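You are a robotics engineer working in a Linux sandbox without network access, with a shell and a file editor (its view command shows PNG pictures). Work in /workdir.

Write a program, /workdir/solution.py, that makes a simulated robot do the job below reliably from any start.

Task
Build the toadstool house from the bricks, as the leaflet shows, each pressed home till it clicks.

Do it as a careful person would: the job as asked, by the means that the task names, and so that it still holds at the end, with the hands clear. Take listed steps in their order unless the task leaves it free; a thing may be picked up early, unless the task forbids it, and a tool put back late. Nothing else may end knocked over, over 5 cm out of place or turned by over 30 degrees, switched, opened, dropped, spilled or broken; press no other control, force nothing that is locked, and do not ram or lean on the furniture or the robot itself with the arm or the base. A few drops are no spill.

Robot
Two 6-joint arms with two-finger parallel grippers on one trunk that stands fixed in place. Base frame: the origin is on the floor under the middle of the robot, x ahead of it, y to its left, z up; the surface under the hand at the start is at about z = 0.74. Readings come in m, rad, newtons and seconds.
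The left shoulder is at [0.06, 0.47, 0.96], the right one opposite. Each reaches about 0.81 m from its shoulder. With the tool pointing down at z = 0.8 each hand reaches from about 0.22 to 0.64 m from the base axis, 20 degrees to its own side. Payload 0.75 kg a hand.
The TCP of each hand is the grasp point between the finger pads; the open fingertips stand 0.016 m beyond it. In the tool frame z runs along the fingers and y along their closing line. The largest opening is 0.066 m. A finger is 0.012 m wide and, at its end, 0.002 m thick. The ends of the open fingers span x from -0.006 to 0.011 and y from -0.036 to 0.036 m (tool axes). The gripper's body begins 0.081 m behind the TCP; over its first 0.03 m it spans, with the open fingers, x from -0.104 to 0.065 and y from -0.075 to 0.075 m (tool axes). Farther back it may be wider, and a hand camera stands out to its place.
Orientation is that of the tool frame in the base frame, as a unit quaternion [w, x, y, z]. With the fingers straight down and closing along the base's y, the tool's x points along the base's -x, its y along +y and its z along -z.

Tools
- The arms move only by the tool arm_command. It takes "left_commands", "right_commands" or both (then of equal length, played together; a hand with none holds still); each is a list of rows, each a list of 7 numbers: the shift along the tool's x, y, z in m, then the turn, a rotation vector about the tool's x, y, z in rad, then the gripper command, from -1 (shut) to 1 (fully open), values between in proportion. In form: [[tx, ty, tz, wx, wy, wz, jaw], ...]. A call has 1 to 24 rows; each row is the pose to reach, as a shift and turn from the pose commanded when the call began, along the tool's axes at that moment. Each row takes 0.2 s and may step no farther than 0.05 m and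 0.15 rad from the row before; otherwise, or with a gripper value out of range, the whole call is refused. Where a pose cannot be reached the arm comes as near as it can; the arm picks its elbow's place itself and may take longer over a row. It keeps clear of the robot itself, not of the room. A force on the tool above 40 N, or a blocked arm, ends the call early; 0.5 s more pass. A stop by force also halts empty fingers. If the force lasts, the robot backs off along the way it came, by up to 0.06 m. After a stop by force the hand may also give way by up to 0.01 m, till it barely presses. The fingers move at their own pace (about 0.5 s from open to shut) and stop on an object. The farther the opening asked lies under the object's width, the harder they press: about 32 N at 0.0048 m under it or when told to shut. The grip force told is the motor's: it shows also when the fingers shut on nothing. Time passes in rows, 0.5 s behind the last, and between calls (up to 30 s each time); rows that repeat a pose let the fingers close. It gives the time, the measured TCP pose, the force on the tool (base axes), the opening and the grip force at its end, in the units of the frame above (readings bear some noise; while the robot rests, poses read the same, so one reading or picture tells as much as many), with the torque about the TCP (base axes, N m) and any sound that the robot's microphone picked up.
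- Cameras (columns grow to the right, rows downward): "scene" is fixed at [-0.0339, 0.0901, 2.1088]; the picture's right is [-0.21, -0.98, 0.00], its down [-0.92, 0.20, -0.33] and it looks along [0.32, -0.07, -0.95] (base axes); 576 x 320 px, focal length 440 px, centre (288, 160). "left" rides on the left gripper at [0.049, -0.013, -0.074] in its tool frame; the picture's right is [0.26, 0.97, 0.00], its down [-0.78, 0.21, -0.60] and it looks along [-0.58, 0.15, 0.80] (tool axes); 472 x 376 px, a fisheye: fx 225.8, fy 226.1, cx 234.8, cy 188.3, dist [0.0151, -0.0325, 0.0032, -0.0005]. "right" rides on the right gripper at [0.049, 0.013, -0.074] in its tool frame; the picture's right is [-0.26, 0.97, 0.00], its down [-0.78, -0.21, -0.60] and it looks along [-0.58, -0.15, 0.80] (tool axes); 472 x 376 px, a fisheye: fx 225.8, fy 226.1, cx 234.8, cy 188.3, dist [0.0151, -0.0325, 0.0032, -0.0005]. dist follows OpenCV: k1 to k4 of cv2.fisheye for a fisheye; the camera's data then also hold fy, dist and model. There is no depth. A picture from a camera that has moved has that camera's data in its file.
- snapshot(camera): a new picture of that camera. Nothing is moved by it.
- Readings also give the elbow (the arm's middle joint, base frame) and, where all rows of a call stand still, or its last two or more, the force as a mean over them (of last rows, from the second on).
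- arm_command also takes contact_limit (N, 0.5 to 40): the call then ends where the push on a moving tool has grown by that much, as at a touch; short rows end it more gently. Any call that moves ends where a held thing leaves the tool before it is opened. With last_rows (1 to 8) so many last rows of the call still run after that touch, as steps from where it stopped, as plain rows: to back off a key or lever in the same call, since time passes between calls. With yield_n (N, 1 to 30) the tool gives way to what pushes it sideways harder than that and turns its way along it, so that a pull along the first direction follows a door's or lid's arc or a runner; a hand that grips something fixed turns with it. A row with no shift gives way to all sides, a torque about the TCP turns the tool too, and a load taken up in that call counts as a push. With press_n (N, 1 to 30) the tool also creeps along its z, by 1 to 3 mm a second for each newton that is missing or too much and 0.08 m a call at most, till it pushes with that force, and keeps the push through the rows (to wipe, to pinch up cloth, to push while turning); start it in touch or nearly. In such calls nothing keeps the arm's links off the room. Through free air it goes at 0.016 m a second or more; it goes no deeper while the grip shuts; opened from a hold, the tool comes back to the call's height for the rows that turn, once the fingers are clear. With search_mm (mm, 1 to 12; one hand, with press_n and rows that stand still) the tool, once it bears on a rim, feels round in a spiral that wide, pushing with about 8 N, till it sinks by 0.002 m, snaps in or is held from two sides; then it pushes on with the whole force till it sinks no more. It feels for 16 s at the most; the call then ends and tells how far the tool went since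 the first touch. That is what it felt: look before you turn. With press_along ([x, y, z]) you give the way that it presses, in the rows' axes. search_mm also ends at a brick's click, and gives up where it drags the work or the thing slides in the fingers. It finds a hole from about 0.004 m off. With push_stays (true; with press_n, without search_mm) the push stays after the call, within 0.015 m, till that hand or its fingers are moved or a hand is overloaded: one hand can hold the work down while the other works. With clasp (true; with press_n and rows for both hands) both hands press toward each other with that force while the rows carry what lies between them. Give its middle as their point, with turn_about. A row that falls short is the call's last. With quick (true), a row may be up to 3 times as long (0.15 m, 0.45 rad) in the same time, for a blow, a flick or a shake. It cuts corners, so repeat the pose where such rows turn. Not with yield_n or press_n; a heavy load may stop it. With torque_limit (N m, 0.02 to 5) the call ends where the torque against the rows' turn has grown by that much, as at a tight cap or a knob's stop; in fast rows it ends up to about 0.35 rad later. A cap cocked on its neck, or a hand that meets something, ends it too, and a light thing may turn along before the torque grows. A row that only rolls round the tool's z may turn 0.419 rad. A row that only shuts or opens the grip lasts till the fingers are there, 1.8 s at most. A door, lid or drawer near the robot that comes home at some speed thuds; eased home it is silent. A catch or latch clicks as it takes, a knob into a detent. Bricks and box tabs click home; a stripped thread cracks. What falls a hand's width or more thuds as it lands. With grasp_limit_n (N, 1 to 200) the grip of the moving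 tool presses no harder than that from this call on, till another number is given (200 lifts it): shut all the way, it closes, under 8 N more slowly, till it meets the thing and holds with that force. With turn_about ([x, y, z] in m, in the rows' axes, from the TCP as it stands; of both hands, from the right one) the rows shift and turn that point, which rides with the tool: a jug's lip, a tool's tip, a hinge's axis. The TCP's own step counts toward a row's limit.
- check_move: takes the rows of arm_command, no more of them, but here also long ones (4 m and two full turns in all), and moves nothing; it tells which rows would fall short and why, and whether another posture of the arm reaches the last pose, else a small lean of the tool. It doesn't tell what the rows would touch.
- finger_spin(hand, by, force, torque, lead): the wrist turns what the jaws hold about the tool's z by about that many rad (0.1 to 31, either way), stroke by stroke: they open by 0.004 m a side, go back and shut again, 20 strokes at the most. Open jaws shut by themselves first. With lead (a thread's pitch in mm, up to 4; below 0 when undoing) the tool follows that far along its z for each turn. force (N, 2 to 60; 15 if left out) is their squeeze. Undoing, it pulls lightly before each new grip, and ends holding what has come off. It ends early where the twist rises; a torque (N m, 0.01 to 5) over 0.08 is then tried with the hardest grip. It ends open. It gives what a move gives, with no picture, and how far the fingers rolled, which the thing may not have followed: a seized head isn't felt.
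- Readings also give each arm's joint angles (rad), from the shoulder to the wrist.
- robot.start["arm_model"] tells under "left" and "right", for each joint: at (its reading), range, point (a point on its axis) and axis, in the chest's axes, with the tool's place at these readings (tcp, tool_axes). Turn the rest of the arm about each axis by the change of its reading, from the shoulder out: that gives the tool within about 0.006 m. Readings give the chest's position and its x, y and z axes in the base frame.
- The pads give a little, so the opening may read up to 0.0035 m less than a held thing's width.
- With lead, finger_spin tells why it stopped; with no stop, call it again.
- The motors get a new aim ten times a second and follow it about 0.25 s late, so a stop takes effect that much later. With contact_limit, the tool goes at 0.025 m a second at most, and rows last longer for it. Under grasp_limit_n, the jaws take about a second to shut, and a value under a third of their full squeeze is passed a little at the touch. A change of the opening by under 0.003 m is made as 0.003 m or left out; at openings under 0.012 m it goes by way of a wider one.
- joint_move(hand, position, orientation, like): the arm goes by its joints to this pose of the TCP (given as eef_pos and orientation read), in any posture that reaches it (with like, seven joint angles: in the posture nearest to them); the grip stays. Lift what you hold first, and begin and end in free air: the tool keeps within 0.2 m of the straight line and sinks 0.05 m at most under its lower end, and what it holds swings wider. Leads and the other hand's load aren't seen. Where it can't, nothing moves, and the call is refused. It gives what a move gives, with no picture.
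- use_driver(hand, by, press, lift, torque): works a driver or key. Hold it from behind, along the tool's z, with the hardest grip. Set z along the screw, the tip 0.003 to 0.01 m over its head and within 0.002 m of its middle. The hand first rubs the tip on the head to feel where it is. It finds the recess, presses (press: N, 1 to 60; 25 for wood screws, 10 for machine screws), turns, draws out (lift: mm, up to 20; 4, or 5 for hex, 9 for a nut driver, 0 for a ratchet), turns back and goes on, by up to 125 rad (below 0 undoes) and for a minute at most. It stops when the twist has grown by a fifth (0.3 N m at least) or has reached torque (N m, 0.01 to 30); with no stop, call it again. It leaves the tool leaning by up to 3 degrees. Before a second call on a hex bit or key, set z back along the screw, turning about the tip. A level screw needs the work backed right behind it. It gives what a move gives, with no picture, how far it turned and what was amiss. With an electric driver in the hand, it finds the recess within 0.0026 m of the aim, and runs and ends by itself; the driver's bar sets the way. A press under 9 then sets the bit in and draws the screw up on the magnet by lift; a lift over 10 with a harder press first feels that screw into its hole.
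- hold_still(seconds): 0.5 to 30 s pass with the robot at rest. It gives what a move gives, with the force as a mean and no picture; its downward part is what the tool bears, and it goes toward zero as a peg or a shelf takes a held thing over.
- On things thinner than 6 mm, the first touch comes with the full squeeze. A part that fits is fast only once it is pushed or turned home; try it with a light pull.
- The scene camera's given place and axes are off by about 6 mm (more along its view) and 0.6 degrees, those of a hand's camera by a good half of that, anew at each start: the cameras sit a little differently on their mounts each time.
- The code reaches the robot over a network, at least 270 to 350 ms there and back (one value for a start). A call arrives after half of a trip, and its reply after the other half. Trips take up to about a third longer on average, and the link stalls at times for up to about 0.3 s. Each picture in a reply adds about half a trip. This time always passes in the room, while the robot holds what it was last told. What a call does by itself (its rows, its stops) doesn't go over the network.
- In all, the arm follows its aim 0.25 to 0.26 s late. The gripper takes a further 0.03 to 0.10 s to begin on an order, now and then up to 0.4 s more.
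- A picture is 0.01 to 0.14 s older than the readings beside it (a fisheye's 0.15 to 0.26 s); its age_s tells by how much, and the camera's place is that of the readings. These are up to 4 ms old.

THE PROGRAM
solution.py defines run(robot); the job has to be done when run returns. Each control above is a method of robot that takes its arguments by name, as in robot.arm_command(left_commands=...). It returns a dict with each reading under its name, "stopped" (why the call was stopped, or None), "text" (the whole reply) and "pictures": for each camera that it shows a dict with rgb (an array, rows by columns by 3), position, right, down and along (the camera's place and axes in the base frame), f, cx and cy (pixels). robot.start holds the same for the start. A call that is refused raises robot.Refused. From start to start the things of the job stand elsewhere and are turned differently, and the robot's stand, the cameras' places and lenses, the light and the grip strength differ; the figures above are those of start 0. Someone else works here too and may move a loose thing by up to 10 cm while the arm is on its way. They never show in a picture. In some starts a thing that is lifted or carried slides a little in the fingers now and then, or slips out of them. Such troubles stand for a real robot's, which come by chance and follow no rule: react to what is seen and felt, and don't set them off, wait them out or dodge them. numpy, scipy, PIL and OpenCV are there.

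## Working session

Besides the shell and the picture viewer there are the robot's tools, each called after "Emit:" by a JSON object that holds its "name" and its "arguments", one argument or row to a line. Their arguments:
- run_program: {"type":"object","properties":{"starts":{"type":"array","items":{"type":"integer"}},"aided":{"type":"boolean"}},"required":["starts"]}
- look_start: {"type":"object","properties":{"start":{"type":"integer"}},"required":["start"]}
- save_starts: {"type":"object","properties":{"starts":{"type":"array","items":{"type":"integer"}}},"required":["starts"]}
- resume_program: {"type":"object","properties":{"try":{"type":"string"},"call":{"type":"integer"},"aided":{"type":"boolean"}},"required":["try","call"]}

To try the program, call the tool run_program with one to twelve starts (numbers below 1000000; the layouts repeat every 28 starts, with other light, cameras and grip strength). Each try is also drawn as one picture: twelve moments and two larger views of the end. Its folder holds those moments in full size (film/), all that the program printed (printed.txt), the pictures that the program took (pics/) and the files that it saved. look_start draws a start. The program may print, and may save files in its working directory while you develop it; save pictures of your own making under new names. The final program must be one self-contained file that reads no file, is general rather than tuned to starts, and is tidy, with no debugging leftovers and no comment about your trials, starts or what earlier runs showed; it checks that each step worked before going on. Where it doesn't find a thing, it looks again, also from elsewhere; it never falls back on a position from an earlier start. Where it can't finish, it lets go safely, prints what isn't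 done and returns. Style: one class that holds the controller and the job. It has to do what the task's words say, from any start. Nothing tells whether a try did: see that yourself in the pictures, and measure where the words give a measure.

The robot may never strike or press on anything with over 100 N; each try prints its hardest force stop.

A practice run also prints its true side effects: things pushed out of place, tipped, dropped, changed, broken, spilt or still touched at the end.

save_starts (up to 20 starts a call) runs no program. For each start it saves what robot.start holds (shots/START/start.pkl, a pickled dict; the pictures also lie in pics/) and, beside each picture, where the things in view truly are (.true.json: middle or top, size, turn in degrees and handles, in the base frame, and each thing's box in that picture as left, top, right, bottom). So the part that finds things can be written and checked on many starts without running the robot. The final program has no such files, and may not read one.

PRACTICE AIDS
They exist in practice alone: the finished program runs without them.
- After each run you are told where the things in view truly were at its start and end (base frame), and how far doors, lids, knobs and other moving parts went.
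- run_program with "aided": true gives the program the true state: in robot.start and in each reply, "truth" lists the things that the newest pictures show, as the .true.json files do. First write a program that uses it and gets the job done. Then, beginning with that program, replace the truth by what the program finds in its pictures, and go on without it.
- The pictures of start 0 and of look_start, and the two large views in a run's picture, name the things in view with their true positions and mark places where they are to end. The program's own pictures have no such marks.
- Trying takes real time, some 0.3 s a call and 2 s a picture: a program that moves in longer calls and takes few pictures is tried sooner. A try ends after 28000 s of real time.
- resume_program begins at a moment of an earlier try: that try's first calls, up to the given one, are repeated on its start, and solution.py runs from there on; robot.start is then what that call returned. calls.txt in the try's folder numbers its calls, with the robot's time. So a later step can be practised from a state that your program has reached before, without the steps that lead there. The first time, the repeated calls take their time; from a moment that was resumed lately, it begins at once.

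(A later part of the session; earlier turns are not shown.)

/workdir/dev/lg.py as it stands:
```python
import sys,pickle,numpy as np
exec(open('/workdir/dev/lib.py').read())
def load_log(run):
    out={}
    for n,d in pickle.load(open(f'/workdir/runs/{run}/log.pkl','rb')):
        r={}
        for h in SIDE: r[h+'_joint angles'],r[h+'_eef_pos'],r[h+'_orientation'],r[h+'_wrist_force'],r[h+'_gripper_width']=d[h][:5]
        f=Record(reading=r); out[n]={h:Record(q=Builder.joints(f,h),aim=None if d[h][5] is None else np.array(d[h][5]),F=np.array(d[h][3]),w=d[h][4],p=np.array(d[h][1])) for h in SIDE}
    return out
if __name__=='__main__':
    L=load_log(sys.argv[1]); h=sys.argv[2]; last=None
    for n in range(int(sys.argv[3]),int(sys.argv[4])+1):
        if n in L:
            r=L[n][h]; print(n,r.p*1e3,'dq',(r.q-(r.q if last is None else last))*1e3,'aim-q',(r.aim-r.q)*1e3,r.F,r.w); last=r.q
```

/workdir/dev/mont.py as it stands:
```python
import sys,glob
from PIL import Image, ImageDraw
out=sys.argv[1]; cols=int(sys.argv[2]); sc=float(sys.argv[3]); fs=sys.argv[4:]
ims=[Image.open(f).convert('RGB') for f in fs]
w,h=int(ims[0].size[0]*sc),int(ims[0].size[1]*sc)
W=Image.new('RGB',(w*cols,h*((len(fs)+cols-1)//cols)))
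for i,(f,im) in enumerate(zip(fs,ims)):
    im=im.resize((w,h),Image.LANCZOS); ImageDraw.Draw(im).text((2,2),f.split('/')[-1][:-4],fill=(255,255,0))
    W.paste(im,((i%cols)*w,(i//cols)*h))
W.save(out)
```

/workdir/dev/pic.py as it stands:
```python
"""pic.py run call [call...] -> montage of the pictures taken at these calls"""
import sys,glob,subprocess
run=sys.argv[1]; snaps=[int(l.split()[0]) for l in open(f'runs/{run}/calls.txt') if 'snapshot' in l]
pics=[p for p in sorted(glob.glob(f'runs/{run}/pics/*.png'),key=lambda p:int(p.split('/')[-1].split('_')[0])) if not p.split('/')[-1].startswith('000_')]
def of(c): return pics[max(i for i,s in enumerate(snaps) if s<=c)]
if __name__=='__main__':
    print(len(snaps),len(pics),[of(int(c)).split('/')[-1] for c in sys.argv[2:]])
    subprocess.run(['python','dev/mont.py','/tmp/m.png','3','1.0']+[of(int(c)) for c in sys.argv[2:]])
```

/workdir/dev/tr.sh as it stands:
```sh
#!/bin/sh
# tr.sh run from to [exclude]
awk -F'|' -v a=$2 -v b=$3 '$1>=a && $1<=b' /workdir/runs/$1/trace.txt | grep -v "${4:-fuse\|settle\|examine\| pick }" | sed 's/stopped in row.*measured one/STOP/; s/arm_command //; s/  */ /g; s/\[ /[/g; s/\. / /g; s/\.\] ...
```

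Emit:
{"name": "run_program", "arguments": {
  "starts": [24,26,2,1,4,5,6,8,9,10,13,14]
}}

```text
start 24: the program ran to its end; ended at 1174 s after 642 calls; force stops 0; side effects: none; picture: runs/017_start24/film.png
truly, at the start (base frame, m): green base plate middle [0.561, 0.038, 0.745], turned -90.0 degrees; white two-by-two brick middle [0.4, -0.076, 0.752], turned -12.0 degrees; white two-by-two brick middle [0.618, -0.068, 0.752], turned 169.0 degrees; yellow two-by-two brick middle [0.468, -0.059, 0.752], turned 86.0 degrees; yellow two-by-two brick middle [0.672, 0.158, 0.752], turned 94.0 degrees; white two-by-six arch brick middle [0.564, -0.187, 0.752], turned 169.0 degrees; red two-by-four brick middle [0.409, 0.222, 0.752], turned -138.0 degrees; red two-by-four brick middle [0.509, -0.281, 0.752], turned 112.0 degrees; white two-by-two brick middle [0.586, -0.306, 0.752], turned -69.0 degrees; red two-by-two brick middle [0.577, 0.392, 0.752], turned -92.0 degrees; red two-by-two sloped brick middle [0.481, 0.198, 0.752], turned 117.0 degrees; red two-by-two sloped brick middle [0.452, 0.02, 0.752], turned -151.0 degrees; red two-by-two brick middle [0.736, 0.328, 0.752], turned 103.0 degrees; red two-by-two sloped brick middle [0.711, -0.135, 0.752], turned -35.0 degrees; white two-by-two sloped brick middle [0.416, 0.093, 0.752], turned -174.0 degrees; red two-by-four building plate middle [0.377, 0.003, 0.745], turned -160.0 degrees
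truly, at the end (base frame, m): green base plate middle [0.47, 0.211, 0.745], turned -123.0 degrees; white two-by-two brick middle [0.501, 0.229, 0.758], turned 147.0 degrees; white two-by-two brick middle [0.466, 0.176, 0.758], turned 57.0 degrees; yellow two-by-two brick middle [0.466, 0.176, 0.777], turned -33.0 degrees; yellow two-by-two brick middle [0.501, 0.229, 0.777], turned 147.0 degrees; white two-by-six arch brick middle [0.484, 0.203, 0.797], turned 57.0 degrees; red two-by-four brick middle [0.501, 0.23, 0.816], turned -123.0 degrees; red two-by-four brick middle [0.466, 0.176, 0.816], turned -123.0 degrees; white two-by-two brick middle [0.492, 0.216, 0.835], turned 147.0 degrees; red two-by-two brick middle [0.475, 0.189, 0.835], turned 147.0 degrees; red two-by-two sloped brick middle [0.509, 0.243, 0.835], turned 57.0 degrees; red two-by-two sloped brick middle [0.457, 0.162, 0.835], turned -123.0 degrees; red two-by-two brick middle [0.483, 0.203, 0.854], turned -33.0 degrees; red two-by-two sloped brick middle [0.501, 0.23, 0.854], turned 57.0 degrees; white two-by-two sloped brick middle [0.466, 0.176, 0.854], turned -123.0 degrees; red two-by-four building plate middle [0.483, 0.203, 0.867], turned 57.0 degrees
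The house is built.

start 26: the program ran to its end; ended at 1236 s after 687 calls; force stops 1, the hardest at 40 N; side effects: none; picture: runs/017_start26/film.png
truly, at the start (base frame, m): green base plate middle [0.435, 0.072, 0.745], turned -151.0 degrees; white two-by-two brick middle [0.349, -0.232, 0.752], turned 29.0 degrees; white two-by-two brick middle [0.575, -0.023, 0.752], turned 145.0 degrees; yellow two-by-two brick middle [0.566, -0.265, 0.752], turned -50.0 degrees; yellow two-by-two brick middle [0.355, 0.202, 0.752], turned -69.0 degrees; white two-by-six arch brick middle [0.334, -0.094, 0.752], turned -111.0 degrees; red two-by-four brick middle [0.296, 0.009, 0.752], turned 24.0 degrees; red two-by-four brick middle [0.342, -0.388, 0.752], turned 142.0 degrees; white two-by-two brick middle [0.534, -0.346, 0.752], turned -15.0 degrees; red two-by-two brick middle [0.38, 0.431, 0.752], turned -38.0 degrees; red two-by-two sloped brick middle [0.579, 0.303, 0.752], turned 122.0 degrees; red two-by-two sloped brick middle [0.489, -0.271, 0.752], turned 143.0 degrees; red two-by-two brick middle [0.512, 0.222, 0.752], turned 91.0 degrees; red two-by-two sloped brick middle [0.55, -0.112, 0.752], turned -177.0 degrees; white two-by-two sloped brick middle [0.401, 0.347, 0.752], turned -63.0 degrees; red two-by-four building plate middle [0.694, 0.277, 0.745], turned 74.0 degrees
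truly, at the end (base frame, m): green base plate middle [0.427, 0.101, 0.745], turned -155.0 degrees; white two-by-two brick middle [0.405, 0.073, 0.758], turned -65.0 degrees; white two-by-two brick middle [0.463, 0.1, 0.758], turned 25.0 degrees; yellow two-by-two brick middle [0.405, 0.073, 0.777], turned -155.0 degrees; yellow two-by-two brick middle [0.463, 0.1, 0.777], turned 25.0 degrees; white two-by-six arch brick middle [0.434, 0.087, 0.796], turned -155.0 degrees; red two-by-four brick middle [0.463, 0.1, 0.816], turned 25.0 degrees; red two-by-four brick middle [0.405, 0.073, 0.816], turned -155.0 degrees; white two-by-two brick middle [0.448, 0.094, 0.835], turned 115.0 degrees; red two-by-two brick middle [0.434, 0.087, 0.854], turned -155.0 degrees; red two-by-two sloped brick middle [0.477, 0.107, 0.835], turned 25.0 degrees; red two-by-two sloped brick middle [0.463, 0.101, 0.854], turned 25.0 degrees; red two-by-two brick middle [0.419, 0.08, 0.835], turned -65.0 degrees; red two-by-two sloped brick middle [0.39, 0.067, 0.835], turned -155.0 degrees; white two-by-two sloped brick middle [0.405, 0.073, 0.854], turned -155.0 degrees; red two-by-four building plate middle [0.434, 0.087, 0.867], turned 25.0 degrees
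While pressing: the left arm was stopped: stopped in row 3 (left hand): the force on the tool passed its limit at 40 N (the readings are from after the stop); the commanded pose is now the measured one
The house is built.

start 2: the program ran to its end; ended at 1126 s after 645 calls; force stops 0; side effects: none; picture: runs/017_start2/film.png
truly, at the start (base frame, m): green base plate middle [0.427, -0.008, 0.745], turned -73.0 degrees; white two-by-two brick middle [0.599, 0.01, 0.752], turned -72.0 degrees; white two-by-two brick middle [0.431, -0.138, 0.752], turned 30.0 degrees; yellow two-by-two brick middle [0.32, 0.037, 0.752], turned 34.0 degrees; yellow two-by-two brick middle [0.665, 0.267, 0.752], turned 70.0 degrees; white two-by-six arch brick middle [0.537, -0.213, 0.752], turned -127.0 degrees; red two-by-four brick middle [0.433, 0.16, 0.752], turned 17.0 degrees; red two-by-four brick middle [0.391, -0.298, 0.752], turned 62.0 degrees; white two-by-two brick middle [0.294, -0.018, 0.752], turned 100.0 degrees; red two-by-two brick middle [0.348, 0.251, 0.752], turned 144.0 degrees; red two-by-two sloped brick middle [0.449, 0.316, 0.752], turned -8.0 degrees; red two-by-two sloped brick middle [0.333, -0.134, 0.752], turned -135.0 degrees; red two-by-two brick middle [0.349, 0.134, 0.752], turned -41.0 degrees; red two-by-two sloped brick middle [0.616, -0.323, 0.752], turned -6.0 degrees; white two-by-two sloped brick middle [0.316, 0.419, 0.752], turned -29.0 degrees; red two-by-four building plate middle [0.304, 0.347, 0.745], turned -40.0 degrees
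truly, at the end (base frame, m): green base plate middle [0.411, 0.096, 0.745], turned -91.0 degrees; white two-by-two brick middle [0.426, 0.064, 0.758], turned -91.0 degrees; white two-by-two brick middle [0.427, 0.112, 0.835], turned 179.0 degrees; yellow two-by-two brick middle [0.428, 0.128, 0.777], turned 179.0 degrees; yellow two-by-two brick middle [0.426, 0.064, 0.777], turned -1.0 degrees; white two-by-six arch brick middle [0.427, 0.096, 0.797], turned -91.0 degrees; red two-by-four brick middle [0.428, 0.128, 0.816], turned 89.0 degrees; red two-by-four brick middle [0.426, 0.064, 0.816], turned 89.0 degrees; white two-by-two brick middle [0.428, 0.128, 0.758], turned -91.0 degrees; red two-by-two brick middle [0.427, 0.096, 0.854], turned 89.0 degrees; red two-by-two sloped brick middle [0.428, 0.144, 0.835], turned 89.0 degrees; red two-by-two sloped brick middle [0.426, 0.048, 0.835], turned -91.0 degrees; red two-by-two brick middle [0.427, 0.08, 0.835], turned 89.0 degrees; red two-by-two sloped brick middle [0.427, 0.128, 0.854], turned 89.0 degrees; white two-by-two sloped brick middle [0.426, 0.064, 0.854], turned -91.0 degrees; red two-by-four building plate middle [0.427, 0.096, 0.867], turned -91.0 degrees
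The house is built.

start 1: the program ran to its end; ended at 1413 s after 835 calls; force stops 0; side effects: none; picture: runs/017_start1/film.png
truly, at the start (base frame, m): green base plate middle [0.379, -0.073, 0.745], turned -12.0 degrees; white two-by-two brick middle [0.449, -0.164, 0.752], turned -88.0 degrees; white two-by-two brick middle [0.359, -0.245, 0.752], turned 95.0 degrees; yellow two-by-two brick middle [0.62, 0.0, 0.752], turned -127.0 degrees; yellow two-by-two brick middle [0.444, 0.255, 0.752], turned -120.0 degrees; white two-by-six arch brick middle [0.504, -0.349, 0.752], turned -120.0 degrees; red two-by-four brick middle [0.459, 0.318, 0.752], turned 20.0 degrees; red two-by-four brick middle [0.58, -0.25, 0.752], turned 29.0 degrees; white two-by-two brick middle [0.525, -0.121, 0.752], turned -172.0 degrees; red two-by-two brick middle [0.484, 0.043, 0.752], turned -113.0 degrees; red two-by-two sloped brick middle [0.409, 0.092, 0.752], turned -48.0 degrees; red two-by-two sloped brick middle [0.349, -0.337, 0.752], turned -132.0 degrees; red two-by-two brick middle [0.285, 0.183, 0.752], turned 176.0 degrees; red two-by-two sloped brick middle [0.411, -0.246, 0.752], turned -78.0 degrees; white two-by-two sloped brick middle [0.541, 0.201, 0.752], turned -4.0 degrees; red two-by-four building plate middle [0.351, 0.325, 0.745], turned -105.0 degrees
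truly, at the end (base frame, m): green base plate middle [0.398, -0.121, 0.745], turned -24.0 degrees; white two-by-two brick middle [0.389, -0.101, 0.835], turned 66.0 degrees; white two-by-two brick middle [0.434, -0.12, 0.758], turned 66.0 degrees; yellow two-by-two brick middle [0.375, -0.094, 0.777], turned -24.0 degrees; yellow two-by-two brick middle [0.434, -0.12, 0.777], turned 156.0 degrees; white two-by-six arch brick middle [0.404, -0.107, 0.797], turned 156.0 degrees; red two-by-four brick middle [0.433, -0.12, 0.816], turned 156.0 degrees; red two-by-four brick middle [0.375, -0.094, 0.816], turned 156.0 degrees; white two-by-two brick middle [0.375, -0.094, 0.758], turned -24.0 degrees; red two-by-two brick middle [0.419, -0.114, 0.835], turned 156.0 degrees; red two-by-two sloped brick middle [0.409, 0.092, 0.752], turned -48.0 degrees; red two-by-two sloped brick middle [0.448, -0.127, 0.835], turned -24.0 degrees; red two-by-two brick middle [0.309, 0.022, 0.756], turned 5.0 degrees; red two-by-two sloped brick middle [0.36, -0.088, 0.835], turned 156.0 degrees; white two-by-two sloped brick middle [0.541, 0.201, 0.752], turned -4.0 degrees; red two-by-four building plate middle [0.351, 0.325, 0.745], turned -105.0 degrees
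With 11 of 17 bricks built in: the red 2x2 isn't found
With 11 of 17 bricks built in: the red 2x2 isn't found
With 11 of 17 bricks built in: the red 2x2 isn't found
With 11 of 17 bricks built in: the red 2x2 isn't found
With 11 of 17 bricks built in: the red 2x2 isn't found
With 11 of 17 bricks built in: the red 2x2 isn't found
Not built in: red 2x2, red slope, white slope, red flat, orange round, blue round

start 4: the program ran to its end; ended at 1346 s after 776 calls; force stops 0; side effects: none; picture: runs/017_start4/film.png
truly, at the start (base frame, m): green base plate middle [0.529, 0.091, 0.745], turned -85.0 degrees; white two-by-two brick middle [0.383, 0.013, 0.752], turned -136.0 degrees; white two-by-two brick middle [0.623, 0.094, 0.752], turned -107.0 degrees; yellow two-by-two brick middle [0.329, 0.11, 0.752], turned -173.0 degrees; yellow two-by-two brick middle [0.533, 0.318, 0.752], turned 142.0 degrees; white two-by-six arch brick middle [0.554, -0.047, 0.752], turned 15.0 degrees; red two-by-four brick middle [0.513, 0.557, 0.752], turned 90.0 degrees; red two-by-four brick middle [0.421, 0.121, 0.752], turned 128.0 degrees; white two-by-two brick middle [0.391, -0.099, 0.752], turned 16.0 degrees; red two-by-two brick middle [0.345, 0.329, 0.752], turned -30.0 degrees; red two-by-two sloped brick middle [0.499, 0.475, 0.752], turned -18.0 degrees; red two-by-two sloped brick middle [0.445, -0.144, 0.752], turned 105.0 degrees; red two-by-two brick middle [0.445, 0.318, 0.752], turned 105.0 degrees; red two-by-two sloped brick middle [0.378, -0.159, 0.752], turned 105.0 degrees; white two-by-two sloped brick middle [0.51, 0.419, 0.752], turned 114.0 degrees; red two-by-four building plate middle [0.488, 0.242, 0.745], turned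 -50.0 degrees
truly, at the end (base frame, m): green base plate middle [0.406, 0.134, 0.745], turned -104.0 degrees; white two-by-two brick middle [0.429, 0.162, 0.758], turned -14.0 degrees; white two-by-two brick middle [0.414, 0.099, 0.758], turned 166.0 degrees; yellow two-by-two brick middle [0.429, 0.162, 0.777], turned -104.0 degrees; yellow two-by-two brick middle [0.414, 0.099, 0.777], turned 76.0 degrees; white two-by-six arch brick middle [0.422, 0.13, 0.796], turned 76.0 degrees; red two-by-four brick middle [0.414, 0.099, 0.816], turned -104.0 degrees; red two-by-four brick middle [0.429, 0.161, 0.816], turned -104.0 degrees; white two-by-two brick middle [0.425, 0.146, 0.835], turned 166.0 degrees; red two-by-two brick middle [0.422, 0.13, 0.854], turned -104.0 degrees; red two-by-two sloped brick middle [0.433, 0.177, 0.835], turned 76.0 degrees; red two-by-two sloped brick middle [0.429, 0.161, 0.854], turned 76.0 degrees; red two-by-two brick middle [0.418, 0.115, 0.835], turned -14.0 degrees; red two-by-two sloped brick middle [0.41, 0.084, 0.835], turned -104.0 degrees; white two-by-two sloped brick middle [0.414, 0.099, 0.854], turned -104.0 degrees; red two-by-four building plate middle [0.422, 0.13, 0.867], turned -104.0 degrees
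With 16 of 17 bricks built in: the brick has shifted in the fingers
With 16 of 17 bricks built in: the brick has shifted in the fingers
With 16 of 17 bricks built in: the brick has shifted in the fingers
With 16 of 17 bricks built in: the brick isn't seen in the fingers
With 16 of 17 bricks built in: the brick isn't seen in the fingers
The house is built.

start 5: the program ran to its end; ended at 203 s after 113 calls; force stops 0; side effects: none; picture: runs/017_start5/film.png
truly, at the start (base frame, m): green base plate middle [0.414, 0.056, 0.745], turned 41.0 degrees; white two-by-two brick middle [0.582, -0.02, 0.752], turned -149.0 degrees; white two-by-two brick middle [0.335, -0.27, 0.752], turned -53.0 degrees; yellow two-by-two brick middle [0.332, -0.113, 0.752], turned -6.0 degrees; yellow two-by-two brick middle [0.557, 0.415, 0.752], turned -90.0 degrees; white two-by-six arch brick middle [0.45, -0.19, 0.752], turned -141.0 degrees; red two-by-four brick middle [0.53, 0.303, 0.752], turned -36.0 degrees; red two-by-four brick middle [0.578, 0.047, 0.752], turned 5.0 degrees; white two-by-two brick middle [0.452, -0.334, 0.752], turned -38.0 degrees; red two-by-two brick middle [0.286, 0.243, 0.752], turned -166.0 degrees; red two-by-two sloped brick middle [0.327, 0.398, 0.752], turned -125.0 degrees; red two-by-two sloped brick middle [0.377, -0.367, 0.752], turned 114.0 degrees; red two-by-two brick middle [0.348, 0.222, 0.752], turned -78.0 degrees; red two-by-two sloped brick middle [0.453, -0.27, 0.752], turned -72.0 degrees; white two-by-two sloped brick middle [0.555, 0.127, 0.752], turned 140.0 degrees; red two-by-four building plate middle [0.432, 0.184, 0.745], turned 69.0 degrees
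truly, at the end (base frame, m): green base plate middle [0.414, 0.056, 0.745], turned 41.0 degrees; white two-by-two brick middle [0.582, -0.02, 0.752], turned -149.0 degrees; white two-by-two brick middle [0.335, -0.27, 0.752], turned -53.0 degrees; yellow two-by-two brick middle [0.332, -0.113, 0.752], turned -6.0 degrees; yellow two-by-two brick middle [0.557, 0.415, 0.752], turned -90.0 degrees; white two-by-six arch brick middle [0.45, -0.19, 0.752], turned -141.0 degrees; red two-by-four brick middle [0.53, 0.303, 0.752], turned -36.0 degrees; red two-by-four brick middle [0.298, 0.169, 0.752], turned -53.0 degrees; white two-by-two brick middle [0.452, -0.334, 0.752], turned -38.0 degrees; red two-by-two brick middle [0.286, 0.243, 0.752], turned -166.0 degrees; red two-by-two sloped brick middle [0.327, 0.398, 0.752], turned -125.0 degrees; red two-by-two sloped brick middle [0.377, -0.367, 0.752], turned 114.0 degrees; red two-by-two brick middle [0.348, 0.222, 0.752], turned -78.0 degrees; red two-by-two sloped brick middle [0.453, -0.27, 0.752], turned -72.0 degrees; white two-by-two sloped brick middle [0.555, 0.127, 0.752], turned 140.0 degrees; red two-by-four building plate middle [0.432, 0.184, 0.745], turned 69.0 degrees
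With 0 of 17 bricks built in: the fingers shut on nothing
With 0 of 17 bricks built in: the fingers shut on nothing
With 0 of 17 bricks built in: the fingers shut on nothing
With 0 of 17 bricks built in: the fingers shut on nothing
With 0 of 17 bricks built in: the fingers shut on nothing
With 0 of 17 bricks built in: the fingers shut on nothing
Not built in: white 2x2, white 2x2, yellow 2x2, yellow 2x2, white arch, red 2x4, red 2x4, white 2x2, red 2x2, red slope, red slope, red 2x2, red slope, white slope, red flat, orange round, blue round

start 6: the program ran to its end; ended at 1277 s after 730 calls; force stops 0; side effects: none; picture: runs/017_start6/film.png
truly, at the start (base frame, m): green base plate middle [0.534, 0.014, 0.745], turned 88.0 degrees; white two-by-two brick middle [0.49, -0.203, 0.752], turned -15.0 degrees; white two-by-two brick middle [0.303, -0.057, 0.752], turned 74.0 degrees; yellow two-by-two brick middle [0.564, -0.297, 0.752], turned 178.0 degrees; yellow two-by-two brick middle [0.344, 0.361, 0.752], turned 135.0 degrees; white two-by-six arch brick middle [0.618, -0.178, 0.752], turned 159.0 degrees; red two-by-four brick middle [0.437, 0.04, 0.752], turned -104.0 degrees; red two-by-four brick middle [0.367, -0.213, 0.752], turned -127.0 degrees; white two-by-two brick middle [0.289, -0.159, 0.752], turned 165.0 degrees; red two-by-two brick middle [0.46, 0.144, 0.752], turned -17.0 degrees; red two-by-two sloped brick middle [0.439, 0.353, 0.752], turned 81.0 degrees; red two-by-two sloped brick middle [0.324, 0.021, 0.752], turned 146.0 degrees; red two-by-two brick middle [0.585, 0.338, 0.752], turned 34.0 degrees; red two-by-two sloped brick middle [0.622, -0.346, 0.752], turned 18.0 degrees; white two-by-two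 sloped brick middle [0.444, 0.237, 0.752], turned 85.0 degrees; red two-by-four building plate middle [0.577, 0.181, 0.745], turned 175.0 degrees
truly, at the end (base frame, m): green base plate middle [0.331, 0.167, 0.745], turned 73.0 degrees; white two-by-two brick middle [0.35, 0.178, 0.835], turned 73.0 degrees; white two-by-two brick middle [0.355, 0.193, 0.758], turned -107.0 degrees; yellow two-by-two brick middle [0.337, 0.132, 0.777], turned 163.0 degrees; yellow two-by-two brick middle [0.355, 0.193, 0.777], turned -107.0 degrees; white two-by-six arch brick middle [0.346, 0.163, 0.796], turned -107.0 degrees; red two-by-four brick middle [0.355, 0.193, 0.816], turned 73.0 degrees; red two-by-four brick middle [0.337, 0.132, 0.816], turned -107.0 degrees; white two-by-two brick middle [0.337, 0.132, 0.758], turned 73.0 degrees; red two-by-two brick middle [0.341, 0.147, 0.835], turned -107.0 degrees; red two-by-two sloped brick middle [0.36, 0.209, 0.835], turned 73.0 degrees; red two-by-two sloped brick middle [0.332, 0.117, 0.835], turned -107.0 degrees; red two-by-two brick middle [0.346, 0.163, 0.854], turned -17.0 degrees; red two-by-two sloped brick middle [0.355, 0.193, 0.854], turned 73.0 degrees; white two-by-two sloped brick middle [0.337, 0.132, 0.854], turned -107.0 degrees; red two-by-four building plate middle [0.346, 0.163, 0.867], turned 73.0 degrees
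The house is built.

start 8: the program ran to its end; ended at 1403 s after 835 calls; force stops 1, the hardest at 40 N; side effects: none; picture: runs/017_start8/film.png
truly, at the start (base frame, m): green base plate middle [0.367, -0.037, 0.745], turned -17.0 degrees; white two-by-two brick middle [0.495, 0.067, 0.752], turned 76.0 degrees; white two-by-two brick middle [0.573, -0.222, 0.752], turned 18.0 degrees; yellow two-by-two brick middle [0.438, 0.079, 0.752], turned -107.0 degrees; yellow two-by-two brick middle [0.495, 0.361, 0.752], turned -14.0 degrees; white two-by-six arch brick middle [0.563, 0.044, 0.752], turned 75.0 degrees; red two-by-four brick middle [0.373, 0.258, 0.752], turned -28.0 degrees; red two-by-four brick middle [0.453, -0.212, 0.752], turned 168.0 degrees; white two-by-two brick middle [0.328, 0.078, 0.752], turned -109.0 degrees; red two-by-two brick middle [0.597, 0.406, 0.752], turned 68.0 degrees; red two-by-two sloped brick middle [0.491, 0.464, 0.752], turned -111.0 degrees; red two-by-two sloped brick middle [0.283, -0.168, 0.752], turned 96.0 degrees; red two-by-two brick middle [0.345, 0.151, 0.752], turned 108.0 degrees; red two-by-two sloped brick middle [0.379, -0.224, 0.752], turned 10.0 degrees; white two-by-two sloped brick middle [0.506, 0.18, 0.752], turned -134.0 degrees; red two-by-four building plate middle [0.29, 0.391, 0.745], turned 77.0 degrees
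truly, at the end (base frame, m): green base plate middle [0.38, 0.113, 0.745], turned 15.0 degrees; white two-by-two brick middle [0.415, 0.106, 0.758], turned 105.0 degrees; white two-by-two brick middle [0.4, 0.102, 0.835], turned -75.0 degrees; yellow two-by-two brick middle [0.415, 0.106, 0.777], turned -75.0 degrees; yellow two-by-two brick middle [0.353, 0.09, 0.777], turned -165.0 degrees; white two-by-six arch brick middle [0.384, 0.098, 0.796], turned 15.0 degrees; red two-by-four brick middle [0.415, 0.106, 0.816], turned 15.0 degrees; red two-by-four brick middle [0.353, 0.09, 0.816], turned -165.0 degrees; white two-by-two brick middle [0.353, 0.09, 0.758], turned 105.0 degrees; red two-by-two brick middle [0.384, 0.098, 0.854], turned -75.0 degrees; red two-by-two sloped brick middle [0.431, 0.11, 0.835], turned 15.0 degrees; red two-by-two sloped brick middle [0.338, 0.086, 0.835], turned -165.0 degrees; red two-by-two brick middle [0.369, 0.094, 0.835], turned -165.0 degrees; red two-by-two sloped brick middle [0.415, 0.106, 0.854], turned 15.0 degrees; white two-by-two sloped brick middle [0.353, 0.09, 0.854], turned -165.0 degrees; red two-by-four building plate middle [0.384, 0.098, 0.867], turned 15.0 degrees
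While pressing: the left arm was stopped: stopped in row 3 (left hand): the force on the tool passed its limit at 40 N (the readings are from after the stop); the commanded pose is now the measured one
With 16 of 17 bricks built in: the brick isn't seen in the fingers
With 16 of 17 bricks built in: the brick has shifted in the fingers
With 16 of 17 bricks built in: the brick has shifted in the fingers
The house is built.

start 9: the program ran to its end; ended at 1256 s after 730 calls; force stops 2, the hardest at 40 N; side effects: none; picture: runs/017_start9/film.png
truly, at the start (base frame, m): green base plate middle [0.443, 0.045, 0.745], turned -165.0 degrees; white two-by-two brick middle [0.326, 0.061, 0.752], turned 118.0 degrees; white two-by-two brick middle [0.6, -0.308, 0.752], turned -34.0 degrees; yellow two-by-two brick middle [0.584, -0.091, 0.752], turned 38.0 degrees; yellow two-by-two brick middle [0.517, 0.222, 0.752], turned 85.0 degrees; white two-by-six arch brick middle [0.482, -0.315, 0.752], turned 101.0 degrees; red two-by-four brick middle [0.446, 0.292, 0.752], turned -66.0 degrees; red two-by-four brick middle [0.43, -0.186, 0.752], turned 160.0 degrees; white two-by-two brick middle [0.515, -0.116, 0.752], turned -178.0 degrees; red two-by-two brick middle [0.573, 0.136, 0.752], turned 145.0 degrees; red two-by-two sloped brick middle [0.372, 0.152, 0.752], turned -111.0 degrees; red two-by-two sloped brick middle [0.449, -0.103, 0.752], turned 138.0 degrees; red two-by-two brick middle [0.425, 0.367, 0.752], turned 154.0 degrees; red two-by-two sloped brick middle [0.318, -0.113, 0.752], turned -40.0 degrees; white two-by-two sloped brick middle [0.302, 0.142, 0.752], turned 109.0 degrees; red two-by-four building plate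 middle [0.547, 0.346, 0.745], turned 170.0 degrees
truly, at the end (base frame, m): green base plate middle [0.406, 0.102, 0.745], turned -158.0 degrees; white two-by-two brick middle [0.441, 0.099, 0.758], turned 112.0 degrees; white two-by-two brick middle [0.426, 0.094, 0.835], turned 112.0 degrees; yellow two-by-two brick middle [0.382, 0.076, 0.777], turned -68.0 degrees; yellow two-by-two brick middle [0.441, 0.099, 0.777], turned 112.0 degrees; white two-by-six arch brick middle [0.412, 0.088, 0.797], turned 22.0 degrees; red two-by-four brick middle [0.441, 0.1, 0.816], turned 22.0 degrees; red two-by-four brick middle [0.382, 0.076, 0.816], turned -158.0 degrees; white two-by-two brick middle [0.382, 0.076, 0.758], turned 112.0 degrees; red two-by-two brick middle [0.396, 0.082, 0.835], turned 22.0 degrees; red two-by-two sloped brick middle [0.456, 0.106, 0.835], turned 22.0 degrees; red two-by-two sloped brick middle [0.441, 0.1, 0.854], turned 22.0 degrees; red two-by-two brick middle [0.411, 0.088, 0.854], turned 22.0 degrees; red two-by-two sloped brick middle [0.367, 0.07, 0.835], turned -158.0 degrees; white two-by-two sloped brick middle [0.381, 0.076, 0.854], turned -158.0 degrees; red two-by-four building plate middle [0.411, 0.088, 0.867], turned 22.0 degrees
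While pressing: the left arm was stopped: stopped in row 3 (left hand): the force on the tool passed its limit at 40 N (the readings are from after the stop); the commanded pose is now the measured one
While pressing: the left arm was stopped: stopped in row 3 (left hand): the force on the tool passed its limit at 40 N (the readings are from after the stop); the commanded pose is now the measured one
The house is built.

start 10: the program ran to its end; ended at 982 s after 560 calls; force stops 0; side effects: none; picture: runs/017_start10/film.png
truly, at the start (base frame, m): green base plate middle [0.397, 0.103, 0.745], turned 3.0 degrees; white two-by-two brick middle [0.646, -0.212, 0.752], turned 168.0 degrees; white two-by-two brick middle [0.344, -0.332, 0.752], turned 134.0 degrees; yellow two-by-two brick middle [0.27, -0.061, 0.752], turned 42.0 degrees; yellow two-by-two brick middle [0.343, 0.197, 0.752], turned -40.0 degrees; white two-by-six arch brick middle [0.36, -0.065, 0.752], turned 26.0 degrees; red two-by-four brick middle [0.448, -0.123, 0.752], turned -101.0 degrees; red two-by-four brick middle [0.531, -0.006, 0.752], turned 152.0 degrees; white two-by-two brick middle [0.323, -0.135, 0.752], turned 177.0 degrees; red two-by-two brick middle [0.536, 0.173, 0.752], turned 21.0 degrees; red two-by-two sloped brick middle [0.409, 0.311, 0.752], turned 44.0 degrees; red two-by-two sloped brick middle [0.286, -0.202, 0.752], turned 175.0 degrees; red two-by-two brick middle [0.452, 0.194, 0.752], turned -143.0 degrees; red two-by-two sloped brick middle [0.466, -0.244, 0.752], turned -33.0 degrees; white two-by-two sloped brick middle [0.407, 0.42, 0.752], turned -165.0 degrees; red two-by-four building plate middle [0.505, 0.277, 0.745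], turned 163.0 degrees
truly, at the end (base frame, m): green base plate middle [0.397, 0.11, 0.745], turned 2.0 degrees; white two-by-two brick middle [0.413, 0.095, 0.835], turned -88.0 degrees; white two-by-two brick middle [0.366, 0.092, 0.758], turned 2.0 degrees; yellow two-by-two brick middle [0.429, 0.095, 0.777], turned 2.0 degrees; white two-by-six arch brick middle [0.397, 0.094, 0.797], turned 2.0 degrees; white two-by-two brick middle [0.429, 0.095, 0.758], turned -178.0 degrees; red two-by-two brick middle [0.397, 0.094, 0.854], turned -88.0 degrees; red two-by-two sloped brick middle [0.445, 0.096, 0.835], turned 2.0 degrees; red two-by-two sloped brick middle [0.35, 0.092, 0.835], turned -178.0 degrees; red two-by-two brick middle [0.381, 0.093, 0.835], turned 92.0 degrees; red two-by-two sloped brick middle [0.328, -0.413, 0.752], turned 53.0 degrees; white two-by-two sloped brick middle [0.407, 0.42, 0.752], turned -165.0 degrees; red two-by-four building plate middle [0.505, 0.277, 0.745], turned 163.0 degrees; orange round brick middle [0.283, 0.126, 0.752], turned -143.0 degrees; blue round brick middle [0.284, 0.06, 0.752], turned 115.0 degrees
With 4 of 17 bricks built in: the brick has shifted in the fingers
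With 10 of 17 bricks built in: the fingers shut on nothing
With 10 of 17 bricks built in: the fingers shut on nothing
With 10 of 17 bricks built in: the fingers shut on nothing
With 12 of 17 bricks built in: the fingers shut on nothing
With 12 of 17 bricks built in: the fingers shut on nothing
With 12 of 17 bricks built in: the fingers shut on nothing
With 12 of 17 bricks built in: the fingers shut on nothing
With 12 of 17 bricks built in: the fingers shut on nothing
With 12 of 17 bricks built in: the fingers shut on nothing
Not built in: red slope, white slope, red flat, orange round, blue round

start 13: the program ran to its end; ended at 1029 s after 601 calls; force stops 0; side effects: none; picture: runs/017_start13/film.png
truly, at the start (base frame, m): green base plate middle [0.56, 0.068, 0.745], turned -67.0 degrees; white two-by-two brick middle [0.343, 0.023, 0.752], turned 132.0 degrees; white two-by-two brick middle [0.519, -0.18, 0.752], turned -166.0 degrees; yellow two-by-two brick middle [0.318, -0.102, 0.752], turned -138.0 degrees; yellow two-by-two brick middle [0.274, 0.032, 0.752], turned 8.0 degrees; white two-by-six arch brick middle [0.457, -0.106, 0.752], turned 177.0 degrees; red two-by-four brick middle [0.369, 0.237, 0.752], turned 5.0 degrees; red two-by-four brick middle [0.526, -0.277, 0.752], turned 110.0 degrees; white two-by-two brick middle [0.285, 0.094, 0.752], turned 146.0 degrees; red two-by-two brick middle [0.422, 0.022, 0.752], turned -82.0 degrees; red two-by-two sloped brick middle [0.3, 0.2, 0.752], turned -170.0 degrees; red two-by-two sloped brick middle [0.345, -0.173, 0.752], turned -158.0 degrees; red two-by-two brick middle [0.436, 0.314, 0.752], turned 89.0 degrees; red two-by-two sloped brick middle [0.36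, -0.317, 0.752], turned -27.0 degrees; white two-by-two sloped brick middle [0.615, 0.188, 0.752], turned -76.0 degrees; red two-by-four building plate middle [0.554, 0.431, 0.745], turned -20.0 degrees
truly, at the end (base frame, m): green base plate middle [0.461, 0.212, 0.745], turned -105.0 degrees; white two-by-two brick middle [0.485, 0.239, 0.758], turned -105.0 degrees; white two-by-two brick middle [0.48, 0.224, 0.835], turned -15.0 degrees; yellow two-by-two brick middle [0.468, 0.177, 0.777], turned 165.0 degrees; yellow two-by-two brick middle [0.485, 0.239, 0.777], turned 165.0 degrees; white two-by-six arch brick middle [0.476, 0.208, 0.797], turned -105.0 degrees; red two-by-four brick middle [0.485, 0.239, 0.816], turned 75.0 degrees; red two-by-four brick middle [0.468, 0.177, 0.816], turned 75.0 degrees; white two-by-two brick middle [0.468, 0.177, 0.758], turned 75.0 degrees; red two-by-two brick middle [0.476, 0.208, 0.854], turned -105.0 degrees; red two-by-two sloped brick middle [0.489, 0.255, 0.835], turned 75.0 degrees; red two-by-two sloped brick middle [0.464, 0.162, 0.835], turned -105.0 degrees; red two-by-two brick middle [0.472, 0.193, 0.835], turned -15.0 degrees; red two-by-two sloped brick middle [0.485, 0.239, 0.854], turned 75.0 degrees; white two-by-two sloped brick middle [0.468, 0.177, 0.854], turned -105.0 degrees; red two-by-four building plate middle [0.476, 0.208, 0.867], turned -105.0 degrees
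The house is built.

start 14: the program ran to its end; ended at 1135 s after 649 calls; force stops 0; side effects: none; picture: runs/017_start14/film.png
truly, at the start (base frame, m): green base plate middle [0.446, 0.036, 0.745], turned -90.0 degrees; white two-by-two brick middle [0.549, -0.184, 0.752], turned -143.0 degrees; white two-by-two brick middle [0.564, 0.062, 0.752], turned 107.0 degrees; yellow two-by-two brick middle [0.327, -0.361, 0.752], turned -76.0 degrees; yellow two-by-two brick middle [0.541, 0.227, 0.752], turned -78.0 degrees; white two-by-six arch brick middle [0.58, -0.274, 0.752], turned 139.0 degrees; red two-by-four brick middle [0.295, 0.345, 0.752], turned -74.0 degrees; red two-by-four brick middle [0.462, -0.335, 0.752], turned 49.0 degrees; white two-by-two brick middle [0.398, -0.087, 0.752], turned 174.0 degrees; red two-by-two brick middle [0.561, 0.001, 0.752], turned 35.0 degrees; red two-by-two sloped brick middle [0.399, 0.17, 0.752], turned 9.0 degrees; red two-by-two sloped brick middle [0.353, 0.046, 0.752], turned 107.0 degrees; red two-by-two brick middle [0.471, 0.393, 0.752], turned -130.0 degrees; red two-by-two sloped brick middle [0.327, 0.12, 0.752], turned 60.0 degrees; white two-by-two sloped brick middle [0.362, 0.311, 0.752], turned 101.0 degrees; red two-by-four building plate middle [0.439, 0.245, 0.745], turned 87.0 degrees
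truly, at the end (base frame, m): green base plate middle [0.447, 0.13, 0.745], turned -118.0 degrees; white two-by-two brick middle [0.468, 0.137, 0.835], turned -28.0 degrees; white two-by-two brick middle [0.476, 0.151, 0.758], turned -118.0 degrees; yellow two-by-two brick middle [0.446, 0.095, 0.777], turned -118.0 degrees; yellow two-by-two brick middle [0.476, 0.151, 0.777], turned -28.0 degrees; white two-by-six arch brick middle [0.461, 0.123, 0.797], turned -118.0 degrees; red two-by-four brick middle [0.476, 0.151, 0.816], turned 62.0 degrees; red two-by-four brick middle [0.446, 0.095, 0.816], turned 62.0 degrees; white two-by-two brick middle [0.446, 0.094, 0.758], turned 62.0 degrees; red two-by-two brick middle [0.461, 0.123, 0.854], turned -28.0 degrees; red two-by-two sloped brick middle [0.476, 0.151, 0.854], turned 62.0 degrees; red two-by-two sloped brick middle [0.483, 0.165, 0.835], turned 62.0 degrees; red two-by-two brick middle [0.453, 0.109, 0.835], turned 152.0 degrees; red two-by-two sloped brick middle [0.438, 0.08, 0.835], turned -118.0 degrees; white two-by-two sloped brick middle [0.445, 0.095, 0.854], turned -118.0 degrees; red two-by-four building plate middle [0.461, 0.123, 0.867], turned 62.0 degrees
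The house is built.
```

```bash
cd /workdir; echo S5; W=170 dev/tr.sh 017_start5 44 85 'examine\|settle\|MAP\|fuse [^w]'; echo S1; grep -n 'STEP 12\|STEP 11\|MISHAP' runs/017_start1/trace.txt | head -4
```

```text
S5
44| gripped 30.8
50| ** None thud
52| BRING white slope [557.1 128.2] left 0.2 0.0 [516 184] 0.2
54| fuse white slope [-0 -0 0.7 -0.5 0.3 -0 ] chi 0.1 match 0.71 col 0.95 n 134
56| pick slope 0.048 [2.8 5 38.3 -0.8 -0.5 0.6]
57| pick slope 0.048 [3.2 3.8 40.7 -1 -0.6 0.5]
59| MISHAP the fingers shut on nothing 
62| BRING white slope [557.4 128.3] left 0.2 0.0 [516 184] 0.2
64| fuse white slope [-0.2 0.3 1 -0.1 -0 0.3] chi 0.2 match 0.66 col 0.95 n 124
66| pick slope 0.048 [3.1 5.2 38.5 -0.9 -0.5 0.5]
67| pick slope 0.048 [5.1 3.8 42.3 -1.2 -0.7 0.5]
69| MISHAP the fingers shut on nothing 
72| BRING white slope [557.5 128.4] left 0.2 0.0 [516 184] 0.2
74| fuse white slope [-0.8 0.6 1.9 0.2 -0 0.1] chi 0.8 match 0.62 col 0.96 n 123
76| pick slope 0.048 [2.5 4.6 38.3 -0.9 -0.3 0.7]
77| pick slope 0.048 [3.5 4.6 38.4 -1 -0.2 0.5]
79| MISHAP the fingers shut on nothing 
82| BRING white slope [557.4 128.5] left 0.2 0.0 [516 184] 0.2
84| fuse white slope [-0.3 0.1 0.6 0.6 0.1 -0.1] chi 0.1 match 0.72 col 0.97 n 123
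S1
373:396| STEP 11 red slope 702.9 clicks 10 
390:416| STEP 12 red 2x2 745.3 clicks 11 
428:497| MISHAP the red 2x2 isn't found 
464:564| MISHAP the red 2x2 isn't found 
```

```bash
cd /workdir; W=170 dev/tr.sh 017_start5 36 52 'examine\|settle\|MAP\|fuse [^w]'; python dev/lg.py 017_start5 left 44 60; python dev/pic.py 017_start5 54 64; echo S1; W=170 dev/tr.sh 017_start1 416 450 'settle\|MAP\|fuse [^r]'; echo S10; grep 'MISHAP\|\*\* .*thud' runs/017_start10/trace.txt | head -20
```

```text
37| fuse white 2x2 [-13 -2.9 -0.5 1.3 0.4 0.5] chi 2.5 match 0.74 col 0.73 n 173
37| fuse white 2x2 [1.1 1.4 1 0.9 -0.5 2 ] chi 1.1 match 0.63 col 0.79 n 173
39| SITE left [416.2 55.5 740 ] [0 0 41.2] [416.2 55.5 740 ] [-0 -0 -138.8] 9.8 True
39| BRING red 2x4 [581.3 47.1] left 0.54 0.0 [288 136] 0.53
41| fuse white slope [-2.1 -1 -0.2 -0.6 0.2 -0.3] chi 1.0 match 0.73 col 0.42 n 94
43| pick 2x4 0.048 [-0.5 0.5 -1.7 0.2 0.3 -0.1]
43| pick 2x4 0.048 [-0.5 0.5 -1.7 0.2 0.3 -0.1]
44| gripped 30.8
50| ** None thud
52| BRING white slope [557.1 128.2] left 0.2 0.0 [516 184] 0.2
44 [557.4  43.3 762.7] dq [0. 0. 0. 0. 0. 0.] aim-q [  1.7 -13.2  -6.1   2.6  -2.4  -3.7] [-6.3  5.9  2.6] 0.0308
45 [556.1  44.7 788.2] dq [  0.2 -50.2  11.9 -14.2  41.7  26.1] aim-q [  1.2 -55.8  -0.7   0.1   1.4   2.2] [ 8.3 -8.7 -4.1] 0.0308
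46 [268.8 145.6 787.1] dq [-333.7 -785.4 1604.9  855.1 -708.7 -851.8] aim-q [  -9.5   44.4  -10.2  136.7  -11.7 -146.3] [ 3.9 -5.8 -6.5] 0.0308
47 [268.4 144.9 795.1] dq [ -1.3 -26.3   7.5 -12.5   0.3  10.5] aim-q [  -8.1  113.9  -19.3  255.5  -15.8 -272.8] [ 1.  -2.9  1. ] 0.0308
48 [269.2 147.  826.9] dq [   4.4 -104.9    0.  -254.8   37.5  274. ] aim-q [  -4.5   86.8   -4.3  255.1  -37.5 -274.7] [ 0.9 -2.6 -4.7] 0.0308
49 [268.3 152.8 857.3] dq [   5.  -102.8   -1.3 -208.9   59.9  232.1] aim-q [  -5.1   84.7   -3.   209.2  -59.9 -232.8] [ 0.5  0.5 -4.7] 0.0308
50 [268.2 153.6 858.2] dq [  3.   -4.2  -1.  -22.5   1.6  22.3] aim-q [  -8.2   88.9   -1.9  231.7  -61.5 -255.1] [-0.7  0.  -5.3] 0.035
51 [269.9 156.5 904.5] dq [  10.4 -129.6  -31.9 -188.4   99.7  219.8] aim-q [ -12.1   74.6   12.3  143.   -77.8 -167.7] [ 0.  -0.1 -5.5] 0.035
52 [256.3 165.4 932.6] dq [ -30.9 -100.5   -1.1  -80.1  101.4   69.6] aim-q [ -16.1   66.8   36.3  110.   -87.3 -138.7] [ 3.7 -6.  -1.9] 0.042
53 [550.  134.7 840.9] dq [  585.1   958.5 -1251.6  -604.4   449.5  1238.4] aim-q [ -6.9  54.7  -2.    3.  -60.8  -0.4] [-12.2   6.5   0.5] 0.0658
55 [556.3 131.4 832.5] dq [  1.   27.8 -21.7   0.3 -22.5   0.1] aim-q [-12.8  63.9  -1.6   4.1 -62.   -5. ] [ 1.9 -1.3  2.3] 0.0479
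56 [557.6 130.4 802.8] dq [  0.6  56.4  -7.6  -4.1 -38.6   0.7] aim-q [-14.3  70.2 -32.5   8.  -47.7  -6. ] [-11.    8.3   1.6] 0.0479
57 [558.  129.2 805.2] dq [-0.4 -2.  -3.9 -3.   2.   2.2] aim-q [-13.9  72.2 -28.7  11.  -49.7  -8.3] [-4.3  3.1  1.8] 0.0479
58 [558.  130.1 802.2] dq [ 1.1  8.4 -6.8  0.3  5.4  0. ] aim-q [-14.9  63.8 -21.9  10.7 -55.1  -8.3] [-10.8   7.7   2. ] 0.0479
59 [558.7 129.1 802.3] dq [-1.1  2.5 -5.   1.3 -0.1 -1.9] aim-q [-13.8  61.3 -16.9   9.3 -55.   -6.4] [-12.3   8.    1.9] 0.0
60 [556.9 135.1 824.1] dq [  7.7 -37.3  -5.9  -1.6  62.4   3.8] aim-q [ -7.9   9.9   1.6   1.8 -62.4  -4.5] [-0.8  0.2 -4.2] 0.0
25 25 ['069_left.png', '081_left.png']
S1
416| seat [-0 -0 -0 0 -0 -0] match 0.78 col 1.00 n 126
416| STEP 12 red 2x2 745.3 clicks 11 
416| BRING red 2x2 [282.2 183.9] left 0.0 0.0 [300 28] 0.31
419| examine red [282.2 183.9] [('2x2', 212, 0.84, 1.0), ('slope', 162, 0.72, 0.99), ('2x4', 122, 0.56, 0.59), ('flat', 22, 0.43, 0.54)]
419| fuse red 2x2 [0 -0 -0.1 0.2 0.5 -0 ] chi 0.1 match 0.84 col 1.00 n 162
421| pick 2x2 0.048 [-4.9 -5.5 -1.4 0.8 0.3 2.7]
422| pick 2x2 0.048 [-5.1 -6.1 -0.9 0.8 0.6 2.4]
424| gripped 24.6
433| untracked red 2x2 [303.2 19.1] match 0.27 col 0.87 n 156
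433| examine red [303.2 19.1] [('2x2', 50, 0.22, 0.86), ('slope', 47, 0.28, 0.83), ('2x4', -55, 0.13, 0.55), ('flat', -88, 0.11, 0.65)]
433| forget red 2x2
433| fuse red slope [0.1 -0.4 0.7 0.1 -0 0.2] chi 0.6 match 0.75 col 1.00 n 141
433| examine red [308.6 22.7] [('slope', 63, 0.32, 0.93), ('2x2', 25, 0.18, 0.93), ('flat', -65, 0.11, 0.62), ('2x4', -75, 0.12, 0.55)]
433| examine white [249.9 156.4] [('slope', 28, 0.37, 0.3), ('2x2', -27, 0.15, 0.29)]
438| fuse red slope [0.3 1.7 -1.8 -0.1 0.2 -0.1] chi 1.7 match 0.76 col 1.00 n 144
438| examine red [308.4 19.9] [('slope', 67, 0.35, 0.88), ('2x2', 57, 0.27, 0.8)]
440| fuse red slope [0.1 0.5 -2.7 0.2 0.2 -0.3] chi 0.9 match 0.78 col 1.00 n 139
446| examine red [303 16] [('slope', 64, 0.4, 0.84), ('2x2', 43, 0.24, 0.86), ('2x4', -19, 0.23, 0.74), ('flat', -30, 0.22, 0.84)]
446| fuse red slope [-0 -0 -1.2 -0.1 -0.3 0 ] chi 0.0 match 0.40 col 0.84 n 141
448| fuse red flat [0.4 0.8 -1.5 0.3 -1 0.2] chi 0.3 match 0.74 col 1.00 n 275
448| fuse red slope [0.5 -0.5 -0.9 1.1 -0.1 0.2] chi 0.4 match 0.65 col 1.00 n 140
450| fuse red flat [-0.6 -0.6 -1.4 0.5 1.7 0.2] chi 1.5 match 0.57 col 1.00 n 264
S10
200| MISHAP the brick has shifted in the fingers 
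395| MISHAP the fingers shut on nothing 
407| MISHAP the fingers shut on nothing 
419| MISHAP the fingers shut on nothing 
489| MISHAP the fingers shut on nothing 
504| MISHAP the fingers shut on nothing 
520| MISHAP the fingers shut on nothing 
532| MISHAP the fingers shut on nothing 
544| MISHAP the fingers shut on nothing 
556| MISHAP the fingers shut on nothing 
```

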